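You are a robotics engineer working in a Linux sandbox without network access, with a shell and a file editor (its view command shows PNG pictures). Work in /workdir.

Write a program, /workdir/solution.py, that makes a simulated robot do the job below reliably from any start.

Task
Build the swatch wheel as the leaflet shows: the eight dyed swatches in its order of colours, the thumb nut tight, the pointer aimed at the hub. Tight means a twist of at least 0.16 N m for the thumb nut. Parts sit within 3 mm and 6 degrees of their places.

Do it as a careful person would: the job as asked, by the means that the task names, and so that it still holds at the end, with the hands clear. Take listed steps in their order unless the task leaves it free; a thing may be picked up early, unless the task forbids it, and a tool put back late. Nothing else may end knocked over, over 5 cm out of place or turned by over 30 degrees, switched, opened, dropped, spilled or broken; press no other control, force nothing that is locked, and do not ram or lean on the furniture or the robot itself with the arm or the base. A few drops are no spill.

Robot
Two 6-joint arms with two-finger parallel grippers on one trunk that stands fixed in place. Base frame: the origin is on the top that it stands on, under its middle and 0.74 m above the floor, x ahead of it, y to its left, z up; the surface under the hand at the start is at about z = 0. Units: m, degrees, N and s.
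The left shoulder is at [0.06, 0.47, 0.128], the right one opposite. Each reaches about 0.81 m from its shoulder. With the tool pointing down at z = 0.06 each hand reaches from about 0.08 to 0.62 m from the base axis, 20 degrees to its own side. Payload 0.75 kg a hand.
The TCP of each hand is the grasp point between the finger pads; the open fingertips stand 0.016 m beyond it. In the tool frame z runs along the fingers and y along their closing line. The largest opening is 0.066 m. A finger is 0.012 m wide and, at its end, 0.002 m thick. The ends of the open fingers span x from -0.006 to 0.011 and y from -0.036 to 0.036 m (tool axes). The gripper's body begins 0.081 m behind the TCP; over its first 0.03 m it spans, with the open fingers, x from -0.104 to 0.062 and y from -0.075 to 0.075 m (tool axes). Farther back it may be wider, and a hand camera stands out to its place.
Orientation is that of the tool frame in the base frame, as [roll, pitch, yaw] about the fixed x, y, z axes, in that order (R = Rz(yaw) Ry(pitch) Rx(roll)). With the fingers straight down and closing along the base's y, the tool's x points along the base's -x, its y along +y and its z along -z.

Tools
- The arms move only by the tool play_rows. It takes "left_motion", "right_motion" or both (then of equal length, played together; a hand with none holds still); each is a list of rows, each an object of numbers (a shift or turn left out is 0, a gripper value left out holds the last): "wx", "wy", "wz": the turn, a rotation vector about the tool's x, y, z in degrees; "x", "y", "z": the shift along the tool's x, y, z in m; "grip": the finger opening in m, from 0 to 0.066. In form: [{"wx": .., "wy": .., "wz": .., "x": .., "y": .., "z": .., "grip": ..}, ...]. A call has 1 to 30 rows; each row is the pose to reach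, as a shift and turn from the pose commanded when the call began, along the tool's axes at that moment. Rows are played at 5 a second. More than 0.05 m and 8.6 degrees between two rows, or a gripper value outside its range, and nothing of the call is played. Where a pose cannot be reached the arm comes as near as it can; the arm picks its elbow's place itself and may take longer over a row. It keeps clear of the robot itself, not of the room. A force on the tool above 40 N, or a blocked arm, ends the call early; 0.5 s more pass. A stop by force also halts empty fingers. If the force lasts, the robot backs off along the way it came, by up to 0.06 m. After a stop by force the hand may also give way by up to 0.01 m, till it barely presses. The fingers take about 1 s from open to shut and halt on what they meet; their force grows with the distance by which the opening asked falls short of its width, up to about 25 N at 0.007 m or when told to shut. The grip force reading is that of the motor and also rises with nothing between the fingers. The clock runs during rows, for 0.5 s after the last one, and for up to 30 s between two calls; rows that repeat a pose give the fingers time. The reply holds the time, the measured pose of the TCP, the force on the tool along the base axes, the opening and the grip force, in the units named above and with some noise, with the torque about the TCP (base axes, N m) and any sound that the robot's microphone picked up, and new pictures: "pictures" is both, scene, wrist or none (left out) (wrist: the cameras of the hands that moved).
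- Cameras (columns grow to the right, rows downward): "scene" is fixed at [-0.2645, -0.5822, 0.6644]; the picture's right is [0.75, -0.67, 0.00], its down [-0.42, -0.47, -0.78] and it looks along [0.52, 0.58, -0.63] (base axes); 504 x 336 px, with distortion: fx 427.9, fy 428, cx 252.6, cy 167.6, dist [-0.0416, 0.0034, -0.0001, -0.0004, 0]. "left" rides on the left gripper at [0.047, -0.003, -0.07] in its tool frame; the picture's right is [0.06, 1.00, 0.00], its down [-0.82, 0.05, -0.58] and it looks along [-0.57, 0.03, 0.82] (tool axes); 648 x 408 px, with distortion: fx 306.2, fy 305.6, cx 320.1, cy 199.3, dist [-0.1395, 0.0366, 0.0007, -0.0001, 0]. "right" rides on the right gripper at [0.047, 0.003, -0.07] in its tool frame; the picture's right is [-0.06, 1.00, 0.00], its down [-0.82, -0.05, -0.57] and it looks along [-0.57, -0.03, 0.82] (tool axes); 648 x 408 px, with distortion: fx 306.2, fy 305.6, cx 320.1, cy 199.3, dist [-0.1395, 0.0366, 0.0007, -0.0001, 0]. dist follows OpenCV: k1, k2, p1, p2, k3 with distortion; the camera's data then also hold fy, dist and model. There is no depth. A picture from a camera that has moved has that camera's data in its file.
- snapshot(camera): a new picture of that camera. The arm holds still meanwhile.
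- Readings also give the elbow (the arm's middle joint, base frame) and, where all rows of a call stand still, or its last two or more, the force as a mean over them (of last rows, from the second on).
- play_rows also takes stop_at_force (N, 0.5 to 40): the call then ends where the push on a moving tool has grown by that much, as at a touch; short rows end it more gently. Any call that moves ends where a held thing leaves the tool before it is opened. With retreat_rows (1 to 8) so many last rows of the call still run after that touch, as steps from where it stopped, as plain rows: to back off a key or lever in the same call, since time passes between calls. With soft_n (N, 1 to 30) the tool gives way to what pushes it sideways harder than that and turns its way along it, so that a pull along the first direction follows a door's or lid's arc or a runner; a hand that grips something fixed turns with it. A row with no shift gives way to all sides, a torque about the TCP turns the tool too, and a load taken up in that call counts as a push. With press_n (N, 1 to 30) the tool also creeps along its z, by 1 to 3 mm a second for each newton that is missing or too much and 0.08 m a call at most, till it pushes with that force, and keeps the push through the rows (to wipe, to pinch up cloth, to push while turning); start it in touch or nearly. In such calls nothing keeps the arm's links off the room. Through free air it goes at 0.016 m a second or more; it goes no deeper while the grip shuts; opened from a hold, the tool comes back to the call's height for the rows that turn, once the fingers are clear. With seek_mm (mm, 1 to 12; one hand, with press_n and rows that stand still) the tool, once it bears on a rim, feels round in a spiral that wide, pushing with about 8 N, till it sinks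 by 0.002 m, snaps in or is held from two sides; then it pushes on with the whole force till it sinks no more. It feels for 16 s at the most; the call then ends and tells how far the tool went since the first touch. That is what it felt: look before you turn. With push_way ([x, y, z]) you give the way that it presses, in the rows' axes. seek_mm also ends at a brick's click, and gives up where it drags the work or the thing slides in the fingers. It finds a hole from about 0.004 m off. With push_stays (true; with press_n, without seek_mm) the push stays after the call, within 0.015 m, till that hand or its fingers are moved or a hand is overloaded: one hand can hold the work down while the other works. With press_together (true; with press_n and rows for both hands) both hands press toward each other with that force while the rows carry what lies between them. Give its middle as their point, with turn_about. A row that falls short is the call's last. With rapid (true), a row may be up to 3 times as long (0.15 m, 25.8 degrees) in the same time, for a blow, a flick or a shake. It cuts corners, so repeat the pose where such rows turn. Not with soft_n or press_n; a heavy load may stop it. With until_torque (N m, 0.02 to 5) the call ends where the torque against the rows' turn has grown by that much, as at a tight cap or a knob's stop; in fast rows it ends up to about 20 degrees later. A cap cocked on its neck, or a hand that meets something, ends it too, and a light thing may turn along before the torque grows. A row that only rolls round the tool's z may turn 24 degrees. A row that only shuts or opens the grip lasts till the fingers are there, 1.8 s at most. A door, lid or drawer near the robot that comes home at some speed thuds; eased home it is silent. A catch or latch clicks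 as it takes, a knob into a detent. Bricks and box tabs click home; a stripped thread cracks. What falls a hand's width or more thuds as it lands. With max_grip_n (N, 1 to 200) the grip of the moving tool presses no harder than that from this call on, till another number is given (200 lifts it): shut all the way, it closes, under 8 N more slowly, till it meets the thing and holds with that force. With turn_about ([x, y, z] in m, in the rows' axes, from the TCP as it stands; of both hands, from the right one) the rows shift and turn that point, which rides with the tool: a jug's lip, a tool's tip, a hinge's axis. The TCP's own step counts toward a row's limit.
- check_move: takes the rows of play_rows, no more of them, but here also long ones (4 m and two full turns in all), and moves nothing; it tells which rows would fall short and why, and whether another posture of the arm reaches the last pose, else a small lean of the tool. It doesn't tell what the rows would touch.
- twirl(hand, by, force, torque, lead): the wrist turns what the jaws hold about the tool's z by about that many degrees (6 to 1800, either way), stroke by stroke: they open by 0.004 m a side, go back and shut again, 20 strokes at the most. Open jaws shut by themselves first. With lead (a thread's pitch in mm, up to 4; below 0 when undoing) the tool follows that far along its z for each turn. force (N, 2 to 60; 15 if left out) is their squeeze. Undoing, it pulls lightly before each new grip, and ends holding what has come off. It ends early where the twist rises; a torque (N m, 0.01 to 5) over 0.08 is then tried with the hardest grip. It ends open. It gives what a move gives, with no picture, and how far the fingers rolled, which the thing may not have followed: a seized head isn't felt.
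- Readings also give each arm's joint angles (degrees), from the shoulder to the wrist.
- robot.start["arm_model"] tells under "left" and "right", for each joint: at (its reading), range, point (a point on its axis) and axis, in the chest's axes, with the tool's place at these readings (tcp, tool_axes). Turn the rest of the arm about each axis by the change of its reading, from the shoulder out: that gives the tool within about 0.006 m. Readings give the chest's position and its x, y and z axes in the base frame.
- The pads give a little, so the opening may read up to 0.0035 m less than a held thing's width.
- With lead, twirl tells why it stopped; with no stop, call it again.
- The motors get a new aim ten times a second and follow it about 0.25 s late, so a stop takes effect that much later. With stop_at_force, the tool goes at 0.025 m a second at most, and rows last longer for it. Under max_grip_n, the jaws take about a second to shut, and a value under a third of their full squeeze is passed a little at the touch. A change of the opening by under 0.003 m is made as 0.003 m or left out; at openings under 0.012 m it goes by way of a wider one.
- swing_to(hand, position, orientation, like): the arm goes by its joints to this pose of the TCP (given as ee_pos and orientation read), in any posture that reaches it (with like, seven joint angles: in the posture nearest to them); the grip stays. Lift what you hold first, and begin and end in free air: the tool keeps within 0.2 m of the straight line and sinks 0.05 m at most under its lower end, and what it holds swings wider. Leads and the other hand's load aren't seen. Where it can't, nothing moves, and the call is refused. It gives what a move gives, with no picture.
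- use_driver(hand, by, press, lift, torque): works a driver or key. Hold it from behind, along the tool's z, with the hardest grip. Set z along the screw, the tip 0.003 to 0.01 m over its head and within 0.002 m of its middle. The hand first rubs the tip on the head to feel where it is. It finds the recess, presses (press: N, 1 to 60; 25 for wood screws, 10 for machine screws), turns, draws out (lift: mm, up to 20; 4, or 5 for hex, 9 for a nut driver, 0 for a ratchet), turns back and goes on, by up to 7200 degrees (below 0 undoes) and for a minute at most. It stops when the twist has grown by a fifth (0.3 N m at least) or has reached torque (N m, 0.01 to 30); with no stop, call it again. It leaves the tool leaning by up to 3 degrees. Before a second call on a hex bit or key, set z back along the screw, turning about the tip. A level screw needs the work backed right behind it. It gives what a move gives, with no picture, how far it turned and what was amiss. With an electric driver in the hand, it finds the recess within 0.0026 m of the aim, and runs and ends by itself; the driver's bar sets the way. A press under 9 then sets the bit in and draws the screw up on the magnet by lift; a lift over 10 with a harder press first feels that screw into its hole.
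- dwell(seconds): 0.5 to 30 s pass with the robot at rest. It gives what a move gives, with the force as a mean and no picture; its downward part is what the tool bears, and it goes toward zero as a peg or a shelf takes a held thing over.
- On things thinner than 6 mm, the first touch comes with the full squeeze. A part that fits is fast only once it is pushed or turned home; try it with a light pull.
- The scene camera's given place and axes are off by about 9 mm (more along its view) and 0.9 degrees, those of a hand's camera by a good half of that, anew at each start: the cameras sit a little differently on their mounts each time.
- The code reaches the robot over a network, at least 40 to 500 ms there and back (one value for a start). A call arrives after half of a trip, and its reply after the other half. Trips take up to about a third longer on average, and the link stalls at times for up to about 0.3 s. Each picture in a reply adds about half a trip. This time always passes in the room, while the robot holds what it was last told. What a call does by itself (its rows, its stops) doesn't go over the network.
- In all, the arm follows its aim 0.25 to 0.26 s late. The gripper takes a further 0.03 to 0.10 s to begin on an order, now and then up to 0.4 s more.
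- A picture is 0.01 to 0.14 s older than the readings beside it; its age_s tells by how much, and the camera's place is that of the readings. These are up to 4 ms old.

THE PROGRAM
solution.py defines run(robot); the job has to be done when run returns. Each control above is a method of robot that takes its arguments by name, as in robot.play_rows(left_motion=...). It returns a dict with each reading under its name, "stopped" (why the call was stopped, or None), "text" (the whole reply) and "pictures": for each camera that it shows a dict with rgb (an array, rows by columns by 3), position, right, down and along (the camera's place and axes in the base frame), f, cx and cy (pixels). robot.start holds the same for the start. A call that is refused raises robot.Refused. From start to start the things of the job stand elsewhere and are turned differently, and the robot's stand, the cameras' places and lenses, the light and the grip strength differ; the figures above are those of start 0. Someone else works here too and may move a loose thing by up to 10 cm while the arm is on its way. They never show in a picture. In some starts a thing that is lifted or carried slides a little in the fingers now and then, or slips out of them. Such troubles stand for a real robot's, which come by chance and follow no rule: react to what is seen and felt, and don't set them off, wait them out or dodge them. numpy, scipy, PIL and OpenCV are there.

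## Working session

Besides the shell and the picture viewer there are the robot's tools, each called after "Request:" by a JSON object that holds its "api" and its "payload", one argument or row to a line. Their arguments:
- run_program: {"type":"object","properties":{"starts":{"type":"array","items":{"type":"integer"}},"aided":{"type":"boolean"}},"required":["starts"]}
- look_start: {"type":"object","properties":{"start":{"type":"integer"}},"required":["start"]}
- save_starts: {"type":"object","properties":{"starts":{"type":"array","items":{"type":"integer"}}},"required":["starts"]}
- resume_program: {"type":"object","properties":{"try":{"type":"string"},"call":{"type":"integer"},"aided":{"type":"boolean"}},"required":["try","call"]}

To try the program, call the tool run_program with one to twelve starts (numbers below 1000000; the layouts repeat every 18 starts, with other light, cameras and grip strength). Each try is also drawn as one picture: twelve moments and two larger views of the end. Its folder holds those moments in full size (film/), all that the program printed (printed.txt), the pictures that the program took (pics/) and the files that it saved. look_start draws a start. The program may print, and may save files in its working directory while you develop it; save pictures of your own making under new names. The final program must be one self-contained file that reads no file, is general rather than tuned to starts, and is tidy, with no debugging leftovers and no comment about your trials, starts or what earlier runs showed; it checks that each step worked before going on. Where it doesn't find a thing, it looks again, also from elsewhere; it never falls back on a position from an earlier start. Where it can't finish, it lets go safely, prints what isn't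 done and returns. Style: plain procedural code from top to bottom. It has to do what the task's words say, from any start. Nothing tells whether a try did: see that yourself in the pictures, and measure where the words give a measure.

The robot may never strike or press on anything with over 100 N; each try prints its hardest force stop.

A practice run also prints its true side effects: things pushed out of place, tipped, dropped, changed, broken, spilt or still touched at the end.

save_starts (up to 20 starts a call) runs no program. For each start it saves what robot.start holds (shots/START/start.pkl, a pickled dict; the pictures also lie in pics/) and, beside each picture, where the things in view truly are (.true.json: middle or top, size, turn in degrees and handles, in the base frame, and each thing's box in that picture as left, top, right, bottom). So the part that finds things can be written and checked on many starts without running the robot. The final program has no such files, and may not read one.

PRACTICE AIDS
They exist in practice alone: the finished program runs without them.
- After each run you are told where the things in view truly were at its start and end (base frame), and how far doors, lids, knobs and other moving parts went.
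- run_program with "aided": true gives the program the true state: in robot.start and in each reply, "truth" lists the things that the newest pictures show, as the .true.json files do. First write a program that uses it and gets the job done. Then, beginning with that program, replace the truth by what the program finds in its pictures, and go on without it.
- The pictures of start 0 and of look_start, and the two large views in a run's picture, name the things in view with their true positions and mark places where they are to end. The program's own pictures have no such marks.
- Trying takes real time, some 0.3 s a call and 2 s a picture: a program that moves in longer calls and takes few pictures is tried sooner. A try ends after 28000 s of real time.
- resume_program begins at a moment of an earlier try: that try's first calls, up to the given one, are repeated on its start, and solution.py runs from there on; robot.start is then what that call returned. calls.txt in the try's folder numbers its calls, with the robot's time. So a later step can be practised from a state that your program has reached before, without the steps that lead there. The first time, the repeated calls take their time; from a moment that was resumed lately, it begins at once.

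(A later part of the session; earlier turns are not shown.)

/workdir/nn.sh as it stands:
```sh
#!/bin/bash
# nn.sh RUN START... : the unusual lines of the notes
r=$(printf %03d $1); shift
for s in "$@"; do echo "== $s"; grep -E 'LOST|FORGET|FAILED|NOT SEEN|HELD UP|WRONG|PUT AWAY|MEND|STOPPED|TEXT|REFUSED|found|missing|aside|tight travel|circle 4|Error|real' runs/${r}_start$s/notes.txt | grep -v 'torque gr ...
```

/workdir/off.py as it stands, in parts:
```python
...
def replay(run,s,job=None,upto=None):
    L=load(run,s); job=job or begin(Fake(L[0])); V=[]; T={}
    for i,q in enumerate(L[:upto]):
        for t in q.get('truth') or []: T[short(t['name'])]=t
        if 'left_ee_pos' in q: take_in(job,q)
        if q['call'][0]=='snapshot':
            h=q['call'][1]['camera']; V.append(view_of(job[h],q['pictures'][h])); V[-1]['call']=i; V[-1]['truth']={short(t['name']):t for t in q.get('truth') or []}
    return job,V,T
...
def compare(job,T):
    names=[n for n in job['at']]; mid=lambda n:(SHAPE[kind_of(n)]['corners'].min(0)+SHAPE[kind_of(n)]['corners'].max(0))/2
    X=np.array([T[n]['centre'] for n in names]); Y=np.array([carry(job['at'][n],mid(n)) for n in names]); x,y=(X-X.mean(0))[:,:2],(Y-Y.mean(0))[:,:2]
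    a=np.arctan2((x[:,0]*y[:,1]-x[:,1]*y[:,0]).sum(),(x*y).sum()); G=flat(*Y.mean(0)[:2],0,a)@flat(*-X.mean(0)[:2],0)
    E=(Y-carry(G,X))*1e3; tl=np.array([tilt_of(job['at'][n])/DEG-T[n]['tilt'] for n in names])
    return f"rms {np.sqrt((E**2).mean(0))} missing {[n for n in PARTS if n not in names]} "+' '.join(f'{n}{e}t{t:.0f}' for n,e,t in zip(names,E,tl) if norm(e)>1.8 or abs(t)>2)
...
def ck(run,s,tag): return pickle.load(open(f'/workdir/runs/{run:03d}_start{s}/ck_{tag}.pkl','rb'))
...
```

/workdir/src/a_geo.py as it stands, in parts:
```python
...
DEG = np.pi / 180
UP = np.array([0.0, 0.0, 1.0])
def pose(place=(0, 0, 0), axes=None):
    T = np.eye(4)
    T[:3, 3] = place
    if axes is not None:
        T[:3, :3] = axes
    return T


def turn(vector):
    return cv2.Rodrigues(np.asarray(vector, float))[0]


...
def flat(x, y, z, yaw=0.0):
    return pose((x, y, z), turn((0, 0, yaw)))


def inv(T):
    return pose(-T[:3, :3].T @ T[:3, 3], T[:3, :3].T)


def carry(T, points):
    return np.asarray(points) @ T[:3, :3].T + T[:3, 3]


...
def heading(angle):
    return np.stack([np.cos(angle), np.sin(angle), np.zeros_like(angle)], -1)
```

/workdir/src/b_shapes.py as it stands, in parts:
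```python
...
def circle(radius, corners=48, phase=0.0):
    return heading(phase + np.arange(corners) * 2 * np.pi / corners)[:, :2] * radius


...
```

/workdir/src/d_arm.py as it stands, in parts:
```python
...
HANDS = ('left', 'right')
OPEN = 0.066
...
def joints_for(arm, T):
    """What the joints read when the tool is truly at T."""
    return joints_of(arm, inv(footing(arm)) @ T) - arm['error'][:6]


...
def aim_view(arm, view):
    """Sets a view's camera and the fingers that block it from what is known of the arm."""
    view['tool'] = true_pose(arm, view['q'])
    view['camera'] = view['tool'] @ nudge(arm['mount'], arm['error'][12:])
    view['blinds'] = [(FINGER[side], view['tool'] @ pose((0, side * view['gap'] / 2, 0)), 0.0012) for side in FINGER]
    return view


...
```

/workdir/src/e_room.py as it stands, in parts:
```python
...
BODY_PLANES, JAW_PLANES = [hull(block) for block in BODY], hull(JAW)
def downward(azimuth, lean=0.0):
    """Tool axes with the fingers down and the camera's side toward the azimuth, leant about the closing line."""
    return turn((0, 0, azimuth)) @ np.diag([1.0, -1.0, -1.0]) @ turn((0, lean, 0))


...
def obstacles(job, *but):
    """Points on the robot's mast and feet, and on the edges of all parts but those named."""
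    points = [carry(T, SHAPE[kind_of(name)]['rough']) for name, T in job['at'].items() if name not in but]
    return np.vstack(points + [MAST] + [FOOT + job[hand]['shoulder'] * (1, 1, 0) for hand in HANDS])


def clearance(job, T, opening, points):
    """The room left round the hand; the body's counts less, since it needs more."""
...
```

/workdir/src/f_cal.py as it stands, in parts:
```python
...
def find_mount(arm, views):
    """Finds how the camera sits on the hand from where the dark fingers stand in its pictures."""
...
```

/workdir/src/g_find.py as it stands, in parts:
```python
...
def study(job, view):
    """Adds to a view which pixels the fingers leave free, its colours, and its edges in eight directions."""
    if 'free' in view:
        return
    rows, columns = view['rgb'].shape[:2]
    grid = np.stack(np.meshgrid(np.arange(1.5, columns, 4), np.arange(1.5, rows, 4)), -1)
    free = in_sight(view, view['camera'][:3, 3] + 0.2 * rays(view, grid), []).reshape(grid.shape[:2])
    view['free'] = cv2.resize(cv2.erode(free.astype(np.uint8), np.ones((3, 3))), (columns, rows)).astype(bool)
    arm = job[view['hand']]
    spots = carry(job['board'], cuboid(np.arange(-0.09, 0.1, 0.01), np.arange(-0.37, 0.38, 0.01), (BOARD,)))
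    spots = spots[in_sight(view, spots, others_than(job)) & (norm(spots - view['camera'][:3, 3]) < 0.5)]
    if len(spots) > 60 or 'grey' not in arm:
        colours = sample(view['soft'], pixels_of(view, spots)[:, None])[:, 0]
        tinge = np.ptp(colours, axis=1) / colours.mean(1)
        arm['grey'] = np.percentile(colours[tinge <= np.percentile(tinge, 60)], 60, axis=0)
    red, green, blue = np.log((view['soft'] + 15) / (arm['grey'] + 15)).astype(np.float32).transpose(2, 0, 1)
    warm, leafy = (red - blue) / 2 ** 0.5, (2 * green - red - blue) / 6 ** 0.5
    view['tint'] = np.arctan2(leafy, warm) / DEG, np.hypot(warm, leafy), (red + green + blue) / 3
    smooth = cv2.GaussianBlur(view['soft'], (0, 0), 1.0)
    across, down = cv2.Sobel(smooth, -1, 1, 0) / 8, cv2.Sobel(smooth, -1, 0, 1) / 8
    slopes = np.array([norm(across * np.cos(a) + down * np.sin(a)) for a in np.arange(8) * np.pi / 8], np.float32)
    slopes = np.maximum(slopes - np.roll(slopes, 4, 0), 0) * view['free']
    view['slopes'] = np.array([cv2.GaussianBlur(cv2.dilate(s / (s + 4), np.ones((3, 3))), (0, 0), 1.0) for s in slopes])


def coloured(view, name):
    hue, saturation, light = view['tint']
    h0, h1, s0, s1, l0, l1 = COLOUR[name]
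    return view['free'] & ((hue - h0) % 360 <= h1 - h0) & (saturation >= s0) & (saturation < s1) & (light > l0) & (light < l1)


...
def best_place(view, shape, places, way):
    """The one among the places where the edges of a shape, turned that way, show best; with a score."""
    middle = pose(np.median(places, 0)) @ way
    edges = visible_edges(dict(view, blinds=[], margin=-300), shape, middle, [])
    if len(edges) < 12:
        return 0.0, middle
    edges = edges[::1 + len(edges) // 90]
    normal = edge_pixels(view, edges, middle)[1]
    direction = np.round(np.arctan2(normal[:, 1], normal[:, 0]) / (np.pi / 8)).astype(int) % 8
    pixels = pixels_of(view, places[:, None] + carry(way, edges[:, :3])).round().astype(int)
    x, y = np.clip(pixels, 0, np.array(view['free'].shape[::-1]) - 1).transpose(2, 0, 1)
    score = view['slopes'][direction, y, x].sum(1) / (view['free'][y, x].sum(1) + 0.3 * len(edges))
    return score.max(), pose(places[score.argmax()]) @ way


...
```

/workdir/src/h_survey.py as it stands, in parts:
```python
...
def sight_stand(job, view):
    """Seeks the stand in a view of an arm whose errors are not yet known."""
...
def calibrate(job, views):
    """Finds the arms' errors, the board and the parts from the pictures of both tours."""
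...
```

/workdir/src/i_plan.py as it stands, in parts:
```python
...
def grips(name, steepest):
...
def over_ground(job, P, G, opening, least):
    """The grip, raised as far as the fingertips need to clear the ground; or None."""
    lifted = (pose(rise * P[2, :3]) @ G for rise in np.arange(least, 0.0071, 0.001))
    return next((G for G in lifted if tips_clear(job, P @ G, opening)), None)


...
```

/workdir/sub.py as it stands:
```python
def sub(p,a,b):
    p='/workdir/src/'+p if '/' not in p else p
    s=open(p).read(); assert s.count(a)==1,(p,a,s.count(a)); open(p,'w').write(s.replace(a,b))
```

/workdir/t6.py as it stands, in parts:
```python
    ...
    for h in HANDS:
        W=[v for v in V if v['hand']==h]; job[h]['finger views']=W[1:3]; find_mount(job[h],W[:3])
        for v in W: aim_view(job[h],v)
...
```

Request:
{"api": "run_program", "payload": {
  "starts": [0,2,4,5,8,9,11,12,13,14,17,25],
  "aided": true
}}

```text
start 0: the program did not end by itself; ended at 130 s after 51 calls; force stops 0; side effects: none; picture: runs/024_start0/film.png
truly, at the start (base frame, m): wheel stand middle [0.335, 0.038, 0.057], turned -90.0 degrees; bearing collar middle [0.256, 0.263, 0.019], turned 47.0 degrees; ribbed wheel middle [0.356, 0.432, 0.021], turned -107.0 degrees; red swatch middle [0.347, -0.213, 0.018], turned 167.0 degrees; orange swatch middle [0.206, -0.095, 0.016], turned -160.0 degrees; yellow swatch middle [0.45, -0.22, 0.018], turned -15.0 degrees; green swatch middle [0.205, -0.322, 0.016], turned -25.0 degrees; teal swatch middle [0.355, -0.125, 0.018], turned 175.0 degrees; blue swatch middle [0.487, -0.111, 0.018], turned 7.0 degrees; purple swatch middle [0.26, -0.22, 0.018], turned 165.0 degrees; pink swatch middle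 [0.383, -0.326, 0.018], turned 26.0 degrees; hub cover middle [0.353, 0.227, 0.018], turned -76.0 degrees; hub spacer middle [0.479, -0.031, 0.014], turned -114.0 degrees; pointer post middle [0.489, -0.34, 0.043], turned -38.0 degrees; thumb nut middle [0.454, 0.04, 0.018], turned 5.0 degrees; swatch board middle [0.365, 0.06, 0.005], turned -90.0 degrees
truly, at the end (base frame, m): wheel stand middle [0.335, 0.038, 0.057], turned -90.0 degrees; bearing collar middle [0.256, 0.263, 0.019], turned 47.0 degrees; ribbed wheel middle [0.356, 0.432, 0.021], turned -107.0 degrees; red swatch middle [0.347, -0.213, 0.018], turned 167.0 degrees; orange swatch middle [0.206, -0.095, 0.016], turned -160.0 degrees; yellow swatch middle [0.45, -0.22, 0.018], turned -15.0 degrees; green swatch middle [0.205, -0.322, 0.016], turned -25.0 degrees; teal swatch middle [0.355, -0.125, 0.018], turned 175.0 degrees; blue swatch middle [0.487, -0.111, 0.018], turned 7.0 degrees; purple swatch middle [0.26, -0.22, 0.018], turned 165.0 degrees; pink swatch middle [0.383, -0.326, 0.018], turned 26.0 degrees; hub cover middle [0.353, 0.227, 0.018], turned -76.0 degrees; hub spacer middle [0.479, -0.031, 0.014], turned -114.0 degrees; pointer post middle [0.489, -0.34, 0.043], turned -38.0 degrees; thumb nut middle [0.454, 0.04, 0.018], turned 5.0 degrees

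start 2: the program ran to its end; ended at 937 s after 477 calls; force stops 0; side effects: none; picture: runs/024_start2/film.png
truly, at the start (base frame, m): wheel stand middle [0.311, 0.042, 0.057], turned -98.0 degrees; bearing collar middle [0.175, 0.272, 0.01], turned 123.0 degrees; ribbed wheel middle [0.34, 0.412, 0.021], turned 95.0 degrees; red swatch middle [0.355, -0.22, 0.018], turned 0.0 degrees; orange swatch middle [0.26, -0.125, 0.018], turned -170.0 degrees; yellow swatch middle [0.517, -0.247, 0.018], turned 73.0 degrees; green swatch middle [0.21, -0.359, 0.017], turned 129.0 degrees; teal swatch middle [0.355, -0.125, 0.018], turned 175.0 degrees; blue swatch middle [0.45, -0.125, 0.018], turned -5.0 degrees; purple swatch middle [0.238, -0.258, 0.018], turned -26.0 degrees; pink swatch middle [0.326, -0.308, 0.018], turned 84.0 degrees; hub cover middle [0.46, 0.21, 0.018], turned -90.0 degrees; hub spacer middle [0.43, -0.031, 0.014], turned 69.0 degrees; pointer post middle [0.402, -0.357, 0.043], turned 94.0 degrees; thumb nut middle [0.452, 0.037, 0.018], turned 87.0 degrees; swatch board middle [0.365, 0.06, 0.005], turned -90.0 degrees
truly, at the end (base frame, m): wheel stand middle [0.312, 0.043, 0.057], turned -99.0 degrees; ribbed wheel middle [0.317, 0.074, 0.057], turned -9.0 degrees; red swatch middle [0.307, 0.012, 0.06], turned -99.0 degrees; orange swatch middle [0.266, 0.037, 0.06], turned -144.0 degrees; yellow swatch middle [0.254, 0.083, 0.06], turned 171.0 degrees; green swatch middle [0.279, 0.125, 0.06], turned 127.0 degrees; teal swatch middle [0.326, 0.136, 0.06], turned 82.0 degrees; blue swatch middle [0.367, 0.111, 0.06], turned 36.0 degrees; purple swatch middle [0.379, 0.065, 0.06], turned -9.0 degrees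; pink swatch middle [0.354, 0.023, 0.06], turned -53.0 degrees; hub cover middle [0.316, 0.074, 0.079], turned -50.0 degrees; hub spacer middle [0.316, 0.074, 0.093], turned 80.0 degrees; pointer post middle [0.301, -0.028, 0.051], turned -99.0 degrees; thumb nut middle [0.316, 0.074, 0.107], turned -28.0 degrees
The swatch wheel is built.

start 4: the simulator could not run this start; take another

start 5: the simulator could not run this start; take another

start 8: the program ran to its end; ended at 997 s after 488 calls; force stops 0; side effects: none; picture: runs/024_start8/film.png
truly, at the start (base frame, m): wheel stand middle [0.335, 0.038, 0.057], turned -90.0 degrees; bearing collar middle [0.161, 0.242, 0.01], turned -48.0 degrees; ribbed wheel middle [0.32, 0.44, 0.021], turned -78.0 degrees; red swatch middle [0.355, -0.22, 0.018], turned 0.0 degrees; orange swatch middle [0.197, -0.11, 0.014], turned -76.0 degrees; yellow swatch middle [0.45, -0.22, 0.018], turned -15.0 degrees; green swatch middle [0.26, -0.315, 0.018], turned 10.0 degrees; teal swatch middle [0.381, -0.129, 0.018], turned 113.0 degrees; blue swatch middle [0.481, -0.1, 0.018], turned 143.0 degrees; purple swatch middle [0.26, -0.22, 0.018], turned 165.0 degrees; pink swatch middle [0.372, -0.32, 0.018], turned 73.0 degrees; hub cover middle [0.432, 0.234, 0.018], turned -50.0 degrees; hub spacer middle [0.437, 0.093, 0.014], turned 19.0 degrees; pointer post middle [0.481, -0.318, 0.043], turned 158.0 degrees; thumb nut middle [0.49, -0.011, 0.018], turned 152.0 degrees; swatch board middle [0.365, 0.06, 0.005], turned -90.0 degrees
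truly, at the end (base frame, m): wheel stand middle [0.334, 0.038, 0.057], turned -90.0 degrees; ribbed wheel middle [0.334, 0.071, 0.057], turned -179.0 degrees; red swatch middle [0.335, 0.008, 0.06], turned -89.0 degrees; orange swatch middle [0.29, 0.024, 0.06], turned -134.0 degrees; yellow swatch middle [0.271, 0.07, 0.06], turned -179.0 degrees; green swatch middle [0.288, 0.114, 0.06], turned 136.0 degrees; teal swatch middle [0.333, 0.133, 0.06], turned 92.0 degrees; blue swatch middle [0.378, 0.115, 0.06], turned 46.0 degrees; purple swatch middle [0.397, 0.071, 0.06], turned 0.0 degrees; pink swatch middle [0.379, 0.027, 0.06], turned -44.0 degrees; hub cover middle [0.335, 0.07, 0.079], turned -104.0 degrees; hub spacer middle [0.334, 0.07, 0.093], turned 39.0 degrees; pointer post middle [0.334, -0.033, 0.051], turned -90.0 degrees; thumb nut middle [0.334, 0.07, 0.107], turned 140.0 degrees
The swatch wheel is built.

start 9: the program ran to its end; ended at 917 s after 492 calls; force stops 0; side effects: none; picture: runs/024_start9/film.png
truly, at the start (base frame, m): wheel stand middle [0.335, 0.038, 0.057], turned -90.0 degrees; bearing collar middle [0.195, 0.089, 0.01], turned -111.0 degrees; ribbed wheel middle [0.321, 0.407, 0.021], turned 45.0 degrees; red swatch middle [0.355, -0.22, 0.018], turned 0.0 degrees; orange swatch middle [0.26, -0.125, 0.018], turned -170.0 degrees; yellow swatch middle [0.523, -0.26, 0.016], turned 156.0 degrees; green swatch middle [0.248, -0.332, 0.018], turned 64.0 degrees; teal swatch middle [0.355, -0.125, 0.018], turned 175.0 degrees; blue swatch middle [0.45, -0.125, 0.018], turned -5.0 degrees; purple swatch middle [0.216, -0.219, 0.018], turned -67.0 degrees; pink swatch middle [0.355, -0.315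, 0.018], turned 5.0 degrees; hub cover middle [0.46, 0.21, 0.018], turned -90.0 degrees; hub spacer middle [0.498, 0.08, 0.014], turned 26.0 degrees; pointer post middle [0.473, -0.365, 0.043], turned 37.0 degrees; thumb nut middle [0.454, 0.026, 0.018], turned 77.0 degrees; swatch board middle [0.365, 0.06, 0.005], turned -90.0 degrees
truly, at the end (base frame, m): wheel stand middle [0.334, 0.041, 0.057], turned -90.0 degrees; ribbed wheel middle [0.333, 0.073, 0.057], turned -44.0 degrees; red swatch middle [0.334, 0.01, 0.06], turned -89.0 degrees; orange swatch middle [0.29, 0.028, 0.06], turned -134.0 degrees; yellow swatch middle [0.271, 0.072, 0.06], turned -179.0 degrees; green swatch middle [0.288, 0.116, 0.06], turned 136.0 degrees; teal swatch middle [0.332, 0.135, 0.06], turned 90.0 degrees; blue swatch middle [0.377, 0.118, 0.06], turned 46.0 degrees; purple swatch middle [0.396, 0.074, 0.06], turned 0.0 degrees; pink swatch middle [0.378, 0.029, 0.06], turned -44.0 degrees; hub cover middle [0.334, 0.072, 0.079], turned -57.0 degrees; hub spacer middle [0.333, 0.072, 0.093], turned 85.0 degrees; pointer post middle [0.334, -0.031, 0.051], turned -90.0 degrees; thumb nut middle [0.334, 0.073, 0.107], turned -158.0 degrees
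The swatch wheel is built.

start 11: the program ran to its end; ended at 966 s after 473 calls; force stops 0; side effects: none; picture: runs/024_start11/film.png
truly, at the start (base frame, m): wheel stand middle [0.335, 0.038, 0.057], turned -90.0 degrees; bearing collar middle [0.208, 0.034, 0.017], turned -111.0 degrees; ribbed wheel middle [0.332, 0.384, 0.021], turned -81.0 degrees; red swatch middle [0.355, -0.22, 0.018], turned 0.0 degrees; orange swatch middle [0.216, -0.106, 0.018], turned 89.0 degrees; yellow swatch middle [0.487, -0.18, 0.018], turned 9.0 degrees; green swatch middle [0.22, -0.333, 0.018], turned 37.0 degrees; teal swatch middle [0.376, -0.119, 0.018], turned -110.0 degrees; blue swatch middle [0.48, -0.071, 0.018], turned 122.0 degrees; purple swatch middle [0.213, -0.183, 0.018], turned -175.0 degrees; pink swatch middle [0.362, -0.362, 0.018], turned 155.0 degrees; hub cover middle [0.46, 0.21, 0.018], turned -90.0 degrees; hub spacer middle [0.367, 0.195, 0.014], turned -153.0 degrees; pointer post middle [0.538, -0.312, 0.034], turned -174.0 degrees; thumb nut middle [0.48, 0.01, 0.018], turned -90.0 degrees; swatch board middle [0.365, 0.06, 0.005], turned -90.0 degrees
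truly, at the end (base frame, m): wheel stand middle [0.335, 0.038, 0.057], turned -90.0 degrees; ribbed wheel middle [0.335, 0.071, 0.057], turned -179.0 degrees; red swatch middle [0.336, 0.007, 0.06], turned -89.0 degrees; orange swatch middle [0.29, 0.026, 0.06], turned -134.0 degrees; yellow swatch middle [0.271, 0.069, 0.06], turned -179.0 degrees; green swatch middle [0.29, 0.115, 0.06], turned 136.0 degrees; teal swatch middle [0.334, 0.134, 0.06], turned 90.0 degrees; blue swatch middle [0.379, 0.117, 0.06], turned 45.0 degrees; purple swatch middle [0.397, 0.072, 0.06], turned 1.0 degrees; pink swatch middle [0.38, 0.027, 0.06], turned -44.0 degrees; hub cover middle [0.335, 0.071, 0.079], turned -53.0 degrees; hub spacer middle [0.335, 0.071, 0.093], turned -113.0 degrees; pointer post middle [0.335, -0.033, 0.051], turned -90.0 degrees; thumb nut middle [0.335, 0.07, 0.107], turned 46.0 degrees
The swatch wheel is built.

start 12: the program ran to its end; ended at 411 s after 175 calls; force stops 0; side effects: none; picture: runs/024_start12/film.png
truly, at the start (base frame, m): wheel stand middle [0.335, 0.038, 0.057], turned -90.0 degrees; bearing collar middle [0.171, 0.264, 0.01], turned -56.0 degrees; ribbed wheel middle [0.381, 0.406, 0.021], turned -69.0 degrees; red swatch middle [0.353, -0.208, 0.018], turned -1.0 degrees; orange swatch middle [0.26, -0.125, 0.018], turned -170.0 degrees; yellow swatch middle [0.47, -0.22, 0.018], turned 169.0 degrees; green swatch middle [0.205, -0.357, 0.016], turned 36.0 degrees; teal swatch middle [0.355, -0.125, 0.018], turned 175.0 degrees; blue swatch middle [0.45, -0.125, 0.018], turned -5.0 degrees; purple swatch middle [0.22, -0.236, 0.018], turned 40.0 degrees; pink swatch middle [0.324,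 -0.335, 0.018], turned 139.0 degrees; hub cover middle [0.429, 0.203, 0.018], turned 95.0 degrees; hub spacer middle [0.496, 0.082, 0.014], turned 15.0 degrees; pointer post middle [0.408, -0.283, 0.043], turned 179.0 degrees; thumb nut middle [0.48, 0.01, 0.018], turned -90.0 degrees; swatch board middle [0.365, 0.06, 0.005], turned -90.0 degrees
truly, at the end (base frame, m): wheel stand middle [0.335, 0.038, 0.057], turned -90.0 degrees; ribbed wheel middle [0.335, 0.071, 0.057], turned -117.0 degrees; red swatch middle [0.353, -0.208, 0.018], turned -1.0 degrees; orange swatch middle [0.26, -0.125, 0.018], turned -170.0 degrees; yellow swatch middle [0.47, -0.22, 0.018], turned 169.0 degrees; green swatch middle [0.205, -0.357, 0.016], turned 36.0 degrees; teal swatch middle [0.355, -0.125, 0.018], turned 175.0 degrees; blue swatch middle [0.45, -0.125, 0.018], turned -5.0 degrees; purple swatch middle [0.161, -0.179, 0.009], turned -29.0 degrees; pink swatch middle [0.16, -0.038, 0.009], turned -180.0 degrees; hub cover middle [0.429, 0.203, 0.018], turned 95.0 degrees; hub spacer middle [0.496, 0.082, 0.014], turned 15.0 degrees; pointer post middle [0.408, -0.283, 0.043], turned 179.0 degrees; thumb nut middle [0.48, 0.01, 0.018], turned -90.0 degrees
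Stopped: the green would not go into its place. Not done: green, yellow, orange, red, pink, purple, blue, teal, cover, spacer, nut, pointer

start 13: the program ran to its end; ended at 1107 s after 504 calls; force stops 0; side effects: none; picture: runs/024_start13/film.png
truly, at the start (base frame, m): wheel stand middle [0.335, 0.038, 0.057], turned -90.0 degrees; bearing collar middle [0.2, 0.027, 0.015], turned 152.0 degrees; ribbed wheel middle [0.381, 0.426, 0.021], turned -62.0 degrees; red swatch middle [0.355, -0.22, 0.018], turned 0.0 degrees; orange swatch middle [0.215, -0.08, 0.018], turned 86.0 degrees; yellow swatch middle [0.45, -0.22, 0.018], turned -15.0 degrees; green swatch middle [0.2, -0.307, 0.015], turned 78.0 degrees; teal swatch middle [0.355, -0.125, 0.018], turned 175.0 degrees; blue swatch middle [0.45, -0.125, 0.018], turned -5.0 degrees; purple swatch middle [0.26, -0.22, 0.018], turned 165.0 degrees; pink swatch middle [0.355, -0.315, 0.018], turned 5.0 degrees; hub cover middle [0.46, 0.21, 0.018], turned -90.0 degrees; hub spacer middle [0.357, 0.229, 0.014], turned 101.0 degrees; pointer post middle [0.485, -0.292, 0.043], turned -46.0 degrees; thumb nut middle [0.5, -0.04, 0.018], turned 86.0 degrees; swatch board middle [0.365, 0.06, 0.005], turned -90.0 degrees
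truly, at the end (base frame, m): wheel stand middle [0.335, 0.039, 0.057], turned -90.0 degrees; ribbed wheel middle [0.334, 0.071, 0.057], turned -178.0 degrees; red swatch middle [0.337, 0.009, 0.06], turned -88.0 degrees; orange swatch middle [0.292, 0.025, 0.06], turned -133.0 degrees; yellow swatch middle [0.271, 0.069, 0.06], turned -177.0 degrees; green swatch middle [0.288, 0.114, 0.06], turned 137.0 degrees; teal swatch middle [0.332, 0.134, 0.06], turned 92.0 degrees; blue swatch middle [0.376, 0.118, 0.06], turned 47.0 degrees; purple swatch middle [0.398, 0.074, 0.06], turned 2.0 degrees; pink swatch middle [0.38, 0.029, 0.06], turned -43.0 degrees; hub cover middle [0.335, 0.071, 0.079], turned -61.0 degrees; hub spacer middle [0.334, 0.071, 0.093], turned 132.0 degrees; pointer post middle [0.334, -0.033, 0.051], turned -90.0 degrees; thumb nut middle [0.335, 0.071, 0.107], turned -92.0 degrees
The swatch wheel is built.

start 14: the program ran to its end; ended at 1066 s after 456 calls; force stops 0; side effects: none; picture: runs/024_start14/film.png
truly, at the start (base frame, m): wheel stand middle [0.335, 0.038, 0.057], turned -90.0 degrees; bearing collar middle [0.207, 0.096, 0.016], turned -163.0 degrees; ribbed wheel middle [0.345, 0.36, 0.021], turned -90.0 degrees; red swatch middle [0.355, -0.22, 0.018], turned 0.0 degrees; orange swatch middle [0.102, -0.051, 0.009], turned -22.0 degrees; yellow swatch middle [0.467, -0.255, 0.018], turned -16.0 degrees; green swatch middle [0.227, -0.301, 0.018], turned 7.0 degrees; teal swatch middle [0.355, -0.125, 0.018], turned 175.0 degrees; blue swatch middle [0.45, -0.125, 0.018], turned -5.0 degrees; purple swatch middle [0.214, -0.213, 0.018], turned -171.0 degrees; pink swatch middle [0.36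, -0.36, 0.018], turned -33.0 degrees; hub spacer middle [0.491, 0.063, 0.014], turned 108.0 degrees; pointer post middle [0.447, -0.326, 0.043], turned -6.0 degrees; thumb nut middle [0.489, -0.034, 0.018], turned -4.0 degrees; swatch board middle [0.365, 0.06, 0.005], turned -90.0 degrees; swatch leaflet middle [0.63, 0.083, 0.133], turned -91.0 degrees
truly, at the end (base frame, m): wheel stand middle [0.335, 0.039, 0.057], turned -90.0 degrees; ribbed wheel middle [0.334, 0.071, 0.057], turned -178.0 degrees; red swatch middle [0.337, 0.008, 0.06], turned -88.0 degrees; orange swatch middle [0.292, 0.025, 0.06], turned -132.0 degrees; yellow swatch middle [0.272, 0.068, 0.06], turned -178.0 degrees; green swatch middle [0.288, 0.113, 0.06], turned 138.0 degrees; teal swatch middle [0.332, 0.134, 0.06], turned 92.0 degrees; blue swatch middle [0.378, 0.117, 0.06], turned 47.0 degrees; purple swatch middle [0.397, 0.074, 0.06], turned 2.0 degrees; pink swatch middle [0.38, 0.028, 0.06], turned -43.0 degrees; hub cover middle [0.334, 0.071, 0.079], turned -45.0 degrees; hub spacer middle [0.334, 0.071, 0.093], turned -55.0 degrees; pointer post middle [0.334, -0.032, 0.051], turned -90.0 degrees; thumb nut middle [0.334, 0.071, 0.107], turned -4.0 degrees
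The swatch wheel is built.

start 17: the program ran to its end; ended at 954 s after 496 calls; force stops 0; side effects: none; picture: runs/024_start17/film.png
truly, at the start (base frame, m): wheel stand middle [0.332, 0.051, 0.057], turned -89.0 degrees; bearing collar middle [0.204, 0.128, 0.017], turned -113.0 degrees; ribbed wheel middle [0.357, 0.407, 0.021], turned -66.0 degrees; red swatch middle [0.384, -0.202, 0.018], turned -68.0 degrees; orange swatch middle [0.259, -0.113, 0.018], turned -169.0 degrees; yellow swatch middle [0.494, -0.246, 0.018], turned -108.0 degrees; green swatch middle [0.202, -0.3, 0.015], turned 176.0 degrees; teal swatch middle [0.354, -0.112, 0.018], turned 176.0 degrees; blue swatch middle [0.455, -0.066, 0.018], turned 91.0 degrees; purple swatch middle [0.26, -0.208, 0.018], turned 166.0 degrees; pink swatch middle [0.385, -0.306, 0.018], turned 47.0 degrees; hub cover middle [0.456, 0.224, 0.018], turned -89.0 degrees; hub spacer middle [0.467, 0.075, 0.014], turned 91.0 degrees; pointer post middle [0.473, -0.327, 0.043], turned 107.0 degrees; thumb nut middle [0.456, 0.003, 0.018], turned 24.0 degrees; swatch board middle [0.362, 0.073, 0.005], turned -89.0 degrees
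truly, at the end (base frame, m): wheel stand middle [0.331, 0.053, 0.057], turned -89.0 degrees; ribbed wheel middle [0.331, 0.085, 0.057], turned -177.0 degrees; red swatch middle [0.335, 0.023, 0.06], turned -87.0 degrees; orange swatch middle [0.289, 0.039, 0.06], turned -132.0 degrees; yellow swatch middle [0.268, 0.082, 0.06], turned -177.0 degrees; green swatch middle [0.285, 0.127, 0.06], turned 138.0 degrees; teal swatch middle [0.327, 0.148, 0.06], turned 94.0 degrees; blue swatch middle [0.374, 0.133, 0.06], turned 48.0 degrees; purple swatch middle [0.394, 0.089, 0.06], turned 3.0 degrees; pink swatch middle [0.378, 0.044, 0.06], turned -42.0 degrees; hub cover middle [0.331, 0.085, 0.079], turned -51.0 degrees; hub spacer middle [0.331, 0.085, 0.093], turned -146.0 degrees; pointer post middle [0.332, -0.019, 0.051], turned -89.0 degrees; thumb nut middle [0.331, 0.085, 0.107], turned 76.0 degrees
The swatch wheel is built.

start 25: the program ran to its end; ended at 983 s after 492 calls; force stops 0; side effects: none; picture: runs/024_start25/film.png
truly, at the start (base frame, m): wheel stand middle [0.328, 0.047, 0.057], turned -91.0 degrees; bearing collar middle [0.231, 0.191, 0.019], turned -58.0 degrees; ribbed wheel middle [0.379, 0.446, 0.021], turned -131.0 degrees; red swatch middle [0.344, -0.211, 0.018], turned -1.0 degrees; orange swatch middle [0.25, -0.115, 0.018], turned -171.0 degrees; yellow swatch middle [0.437, -0.238, 0.018], turned -105.0 degrees; green swatch middle [0.265, -0.31, 0.018], turned 25.0 degrees; teal swatch middle [0.345, -0.116, 0.018], turned 174.0 degrees; blue swatch middle [0.44, -0.118, 0.018], turned -6.0 degrees; purple swatch middle [0.248, -0.21, 0.018], turned 164.0 degrees; pink swatch middle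 [0.37, -0.37, 0.016], turned 58.0 degrees; hub cover middle [0.456, 0.217, 0.018], turned -91.0 degrees; hub spacer middle [0.501, -0.049, 0.014], turned -131.0 degrees; pointer post middle [0.537, -0.304, 0.007], turned 81.0 degrees; thumb nut middle [0.429, 0.002, 0.018], turned 175.0 degrees; swatch board middle [0.358, 0.068, 0.005], turned -91.0 degrees
truly, at the end (base frame, m): wheel stand middle [0.326, 0.05, 0.057], turned -91.0 degrees; ribbed wheel middle [0.327, 0.082, 0.057], turned 134.0 degrees; red swatch middle [0.326, 0.019, 0.06], turned -91.0 degrees; orange swatch middle [0.282, 0.038, 0.06], turned -136.0 degrees; yellow swatch middle [0.264, 0.083, 0.06], turned 179.0 degrees; green swatch middle [0.284, 0.127, 0.06], turned 134.0 degrees; teal swatch middle [0.329, 0.145, 0.06], turned 89.0 degrees; blue swatch middle [0.373, 0.126, 0.06], turned 44.0 degrees; purple swatch middle [0.391, 0.081, 0.06], turned -1.0 degrees; pink swatch middle [0.371, 0.036, 0.06], turned -46.0 degrees; hub cover middle [0.327, 0.082, 0.079], turned -57.0 degrees; hub spacer middle [0.327, 0.082, 0.093], turned -79.0 degrees; pointer post middle [0.325, -0.022, 0.051], turned -91.0 degrees; thumb nut middle [0.327, 0.082, 0.107], turned -105.0 degrees
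The swatch wheel is built.
```

```bash
cd /workdir; ls runs/024_start0 runs/024_start4 2>&1 | head -30; cat runs/024_start0/printed.txt | tail; tail -3 runs/024_start0/calls.txt; free -m; dmesg 2>/dev/null | tail -5; cat /sys/fs/cgroup/memory.events 2>/dev/null; df -h /workdir | tail -1; ./nn.sh 24 2 8 9 11 12 13 14 17 25
```

```text
runs/024_start0:
calls.txt
film
film.png
pics
printed.txt
solution.py

runs/024_start4:
pics
printed.txt
solution.py
49 123.4 s snapshot
50 129.8 s play_rows
51 130.0 s snapshot
               total        used        free      shared  buff/cache   available
Mem:            3984         365        3173          13         673        3619
Swap:              0           0           0
/dev/vda        252G  4.1G   78G   5% /
== 2
[89 240s] set aside green [ 160. -160.    0.]
[477 937s] real 1519.48 cpu 92.24
== 8
[72 216s] set aside spacer [340. 220.   9.]
[222 486s]     circle 4.00 [ 0.77  0.54  2.54  0.56 -0.2  -0.13]
[347 701s] set aside nut [280. -60.   9.]
[385 779s]     circle 4.00 [-0.14 -0.18  2.58 -0.08 -0.02 -0.15]
[488 997s] real 1599.22 cpu 105.90
== 9
[260 504s]     circle 4.00 [-0.43  1.12  0.73 -0.03 -0.06  0.02]
[345 632s] set aside nut [180. -40.   0.]
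[492 917s] real 1594.58 cpu 102.06
== 11
[341 699s] set aside nut [460. 220.   9.]
[382 764s]     circle 4.00 [ 0.15  0.47  2.53 -0.2  -0.28 -0.41]
[473 966s] real 1575.25 cpu 108.93
== 12
[93 225s] set aside pink [160. -40.   0.]
[111 257s] set aside purple [ 160. -180.    0.]
[126 282s] set aside green None
[126 282s] FAILED TRY green
[132 299s] set aside green None
[132 299s] FAILED TRY green
[138 314s] set aside green None
[138 314s] FAILED TRY green
[144 330s] set aside green None
[144 330s] FAILED TRY green
[150 346s] set aside green None
[150 346s] FAILED TRY green
[156 361s] set aside green None
[156 361s] FAILED TRY green
[162 377s] set aside green None
[162 377s] FAILED TRY green
[168 392s] set aside green None
[168 392s] FAILED TRY green
[174 408s] STOPPED the green would not go into its place
[175 411s] real 935.04 cpu 93.23
== 13
[96 246s] set aside green [160.   0.   0.]
[138 335s]   FORGET yellow
[138 335s] FAILED TRY yellow
[140 341s] found yellow None [ 434.35 -298.06    9.04] 0.01
[258 575s] FAILED TRY purple
[360 778s] set aside nut [180. -40.   0.]
[504 1106s] real 1755.41 cpu 99.98
== 14
[214 506s] FAILED TRY purple
[322 733s] set aside nut [180. -20.   0.]
[456 1066s] real 1671.77 cpu 100.90
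== 17
[89 214s] set aside green [ 160. -180.    0.]
[360 673s] set aside nut [460. 200.   9.]
[394 742s]     circle 4.00 [ 0.05 -0.48  2.55 -0.41 -0.07 -0.07]
[496 954s] real 1599.36 cpu 101.32
== 25
[328 656s] set aside nut [160.   0.   0.]
[433 882s] set aside pointer [ 440. -280.   16.]
[453 913s] set aside pointer [ 400. -240.    9.]
[492 983s] real 1584.76 cpu 102.85
```

```bash
cd /workdir; cat t6.py; cat > t30.py <<'E'
exec(open('off.py').read())
import resource
def note(*a): pass
run,s=int(sys.argv[1]),int(sys.argv[2])
job,V,T=replay(run,s,upto=52)
print('after views',resource.getrusage(0).ru_maxrss/1e3,len(V))
views=[]
for h in HANDS:
    Vh=[v for v in V if v['hand']==h]; job[h]['finger views']=Vh[1:3]; find_mount(job[h],Vh[:3]); Vh=[Vh[0]]+Vh[3:]
    for v in Vh: aim_view(job[h],v)
    for v in Vh[:4 if h=='left' else 3]: sight_stand(job,v)
    views+=Vh
print('after stand',resource.getrusage(0).ru_maxrss/1e3)
t=time.process_time(); calibrate(job,views); print('after cal',resource.getrusage(0).ru_maxrss/1e3,time.process_time()-t)
print(compare(job,T))
E
python3 t30.py 23 6
```

```text
exec(open('off.py').read())
for run,s in SURV[int(sys.argv[1])::2]:
    job,V,T=replay(run,s); t=time.time(); ok=[]
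    for h in HANDS:
        W=[v for v in V if v['hand']==h]; job[h]['finger views']=W[1:3]; find_mount(job[h],W[:3])
        for v in W: aim_view(job[h],v)
        for v in [W[0]]+W[3:3+len(STAND_LOOKS[h])]: ok.append(int(sight_stand(job,v)))
    t1=time.time(); calibrate(job,[v for v in V if v['gap']>.06]); print(s,ok,f'{t1-t:.0f}s {time.time()-t1:.0f}s',compare(job,T),flush=True)
after views 206.764 22
after stand 319.644
after cal 463.136 18.515426156
rms [0.24 0.46 0.45] missing [] 
```

```bash
cd /workdir; python3 - <<'E'
from sub import sub
sub('g_find.py',"""    view['tint'] = np.arctan2(leafy, warm) / DEG, np.hypot(warm, leafy), (red + green + blue) / 3
""","""    view['tint'] = np.array([np.arctan2(leafy, warm) / DEG, np.hypot(warm, leafy), (red + green + blue) / 3], np.float16)
""")
sub('g_find.py',"""    view['slopes'] = np.array([cv2.GaussianBlur(cv2.dilate(s / (s + 4), np.ones((3, 3))), (0, 0), 1.0) for s in slopes])
""","""    slopes = [cv2.GaussianBlur(cv2.dilate(s / (s + 4), np.ones((3, 3))), (0, 0), 1.0) for s in slopes]
    view['slopes'] = np.array([255 * s + 0.5 for s in slopes], np.uint8)
""")
sub('g_find.py',"""    hue, saturation, light = view['tint']
""","""    hue, saturation, light = view['tint'].astype(np.float32)
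""")
sub('g_find.py',"""view['slopes'][direction, y, x].sum(1) / (""","""view['slopes'][direction, y, x].sum(1) / 255 / (""")
E
python3 t30.py 23 6
cat > t31.py <<'E'
exec(open('off.py').read())
D=[(.02,-20,0,.205),(.02,-20,90,.22),(.02,0,0,.137),(.02,0,90,.178),(.02,20,0,.121),(.02,20,90,.16),(.02,40,0,.117),(.02,40,90,.1535),(.06,-20,0,.14),(.06,0,0,.125),(.06,20,0,.126),(.06,40,0,.13)]
job={'board':flat(3,0,0)}
def free_room(*a): return 1
for R,H in ((.115,.09),(.11,.09),(.112,.08),(.115,.075),(.11,.08)):
    F=np.array([(*p, z) for z in (0.01,0.03, 0.06, H) for p in circle(R, 180)]); out=[]
    for z,lean,roll,lim in D:
        for r in np.arange(0.26,0.05,-0.001):
            axes = turn(-lean*DEG * np.cross(heading(0.), UP)) @ downward(np.pi + roll*DEG)
            T=pose((r,0,z),axes); local=carry(inv(T),F); jaw = np.c_[local[:, 0], np.abs(local[:, 1]) - .033, local[:, 2]]
            room=min(min((local @ planes[:, :3].T + planes[:, 3]).max(1).min() for planes in BODY_PLANES)-.006,(jaw @ JAW_PLANES[:, :3].T + JAW_PLANES[:, 3]).max(1).min())
            if room<.0008: break
        out.append((r-lim)*1e3)
    print(R,H,np.array(out))
job=ck(24,12,'wheel'); print(job['at']['green'],job['right']['shoulder'])
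P=job['at']['green']
for G in grips('swatch',0) if 0 else grips('green',20):
    G=over_ground(job,P,G,OPEN,0)
    if G is not None: print(clearance(job,P@G,OPEN,obstacles(job,'green'))*1e3,joints_for(job['right'],P@G)/DEG)
E
python3 t31.py
```

```text
after views 206.992 22
after stand 279.66
after cal 336.496 17.793521933
rms [0.24 0.46 0.45] missing [] 
0.115 0.09 [17.   7.  54.   8.  30.  -3.   6.  -1.5 67.   5.  -2.  -4. ]
0.11 0.09 [12.   2.  49.   3.  25.  -8.   1.  -6.5 62.  -0.  -7.  -9. ]
0.112 0.08 [10.  -0.  51.   1.   1.  -7.   3.  -4.5 -5.  -0.  -5.  -7. ]
0.115 0.075 [11.   2.  54.   2.   4.  -4.   6.  -1.5 -5.   2.  -2.  -4. ]
0.11 0.08 [ 8.  -2.  49.  -1.  -1.  -9.   1.  -6.5 -7.  -2.  -7.  -9. ]
[[ 0.8  -0.55 -0.25  0.2 ]
 [ 0.57  0.82 -0.   -0.36]
 [ 0.2  -0.14  0.97  0.01]
 [ 0.    0.    0.    1.  ]] [ 0.06 -0.47  0.13]
-12.917009895804682 [ 73.15 -14.73 154.04 -35.35  55.12 158.36]
-12.3874673368536 [ 63.83 -22.3  156.52 -28.94  47.43 143.78]
-12.166318988282562 [ 51.18 -27.53 158.24 -16.23  40.52 121.59]
-11.571880830710048 [ 36.25 -29.7  158.8    3.39  38.36  91.73]
-12.724267912112966 [ 21.35 -27.54 158.36  22.13  42.03  62.7 ]
-13.324347233179202 [  21.73  -27.66  158.38   22.05   42.02 -116.85]
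-11.571880830710048 [ 36.67 -29.7  158.79   3.25  38.35 -87.75]
-10.941743036583476 [ 51.56 -27.42 158.2  -16.32  40.53 -57.96]
-10.918087351357888 [ 64.13 -22.11 156.47 -28.96  47.42 -35.88]
-12.917009895804654 [ 73.36 -14.5  153.96 -35.33  55.07 -21.4 ]
```

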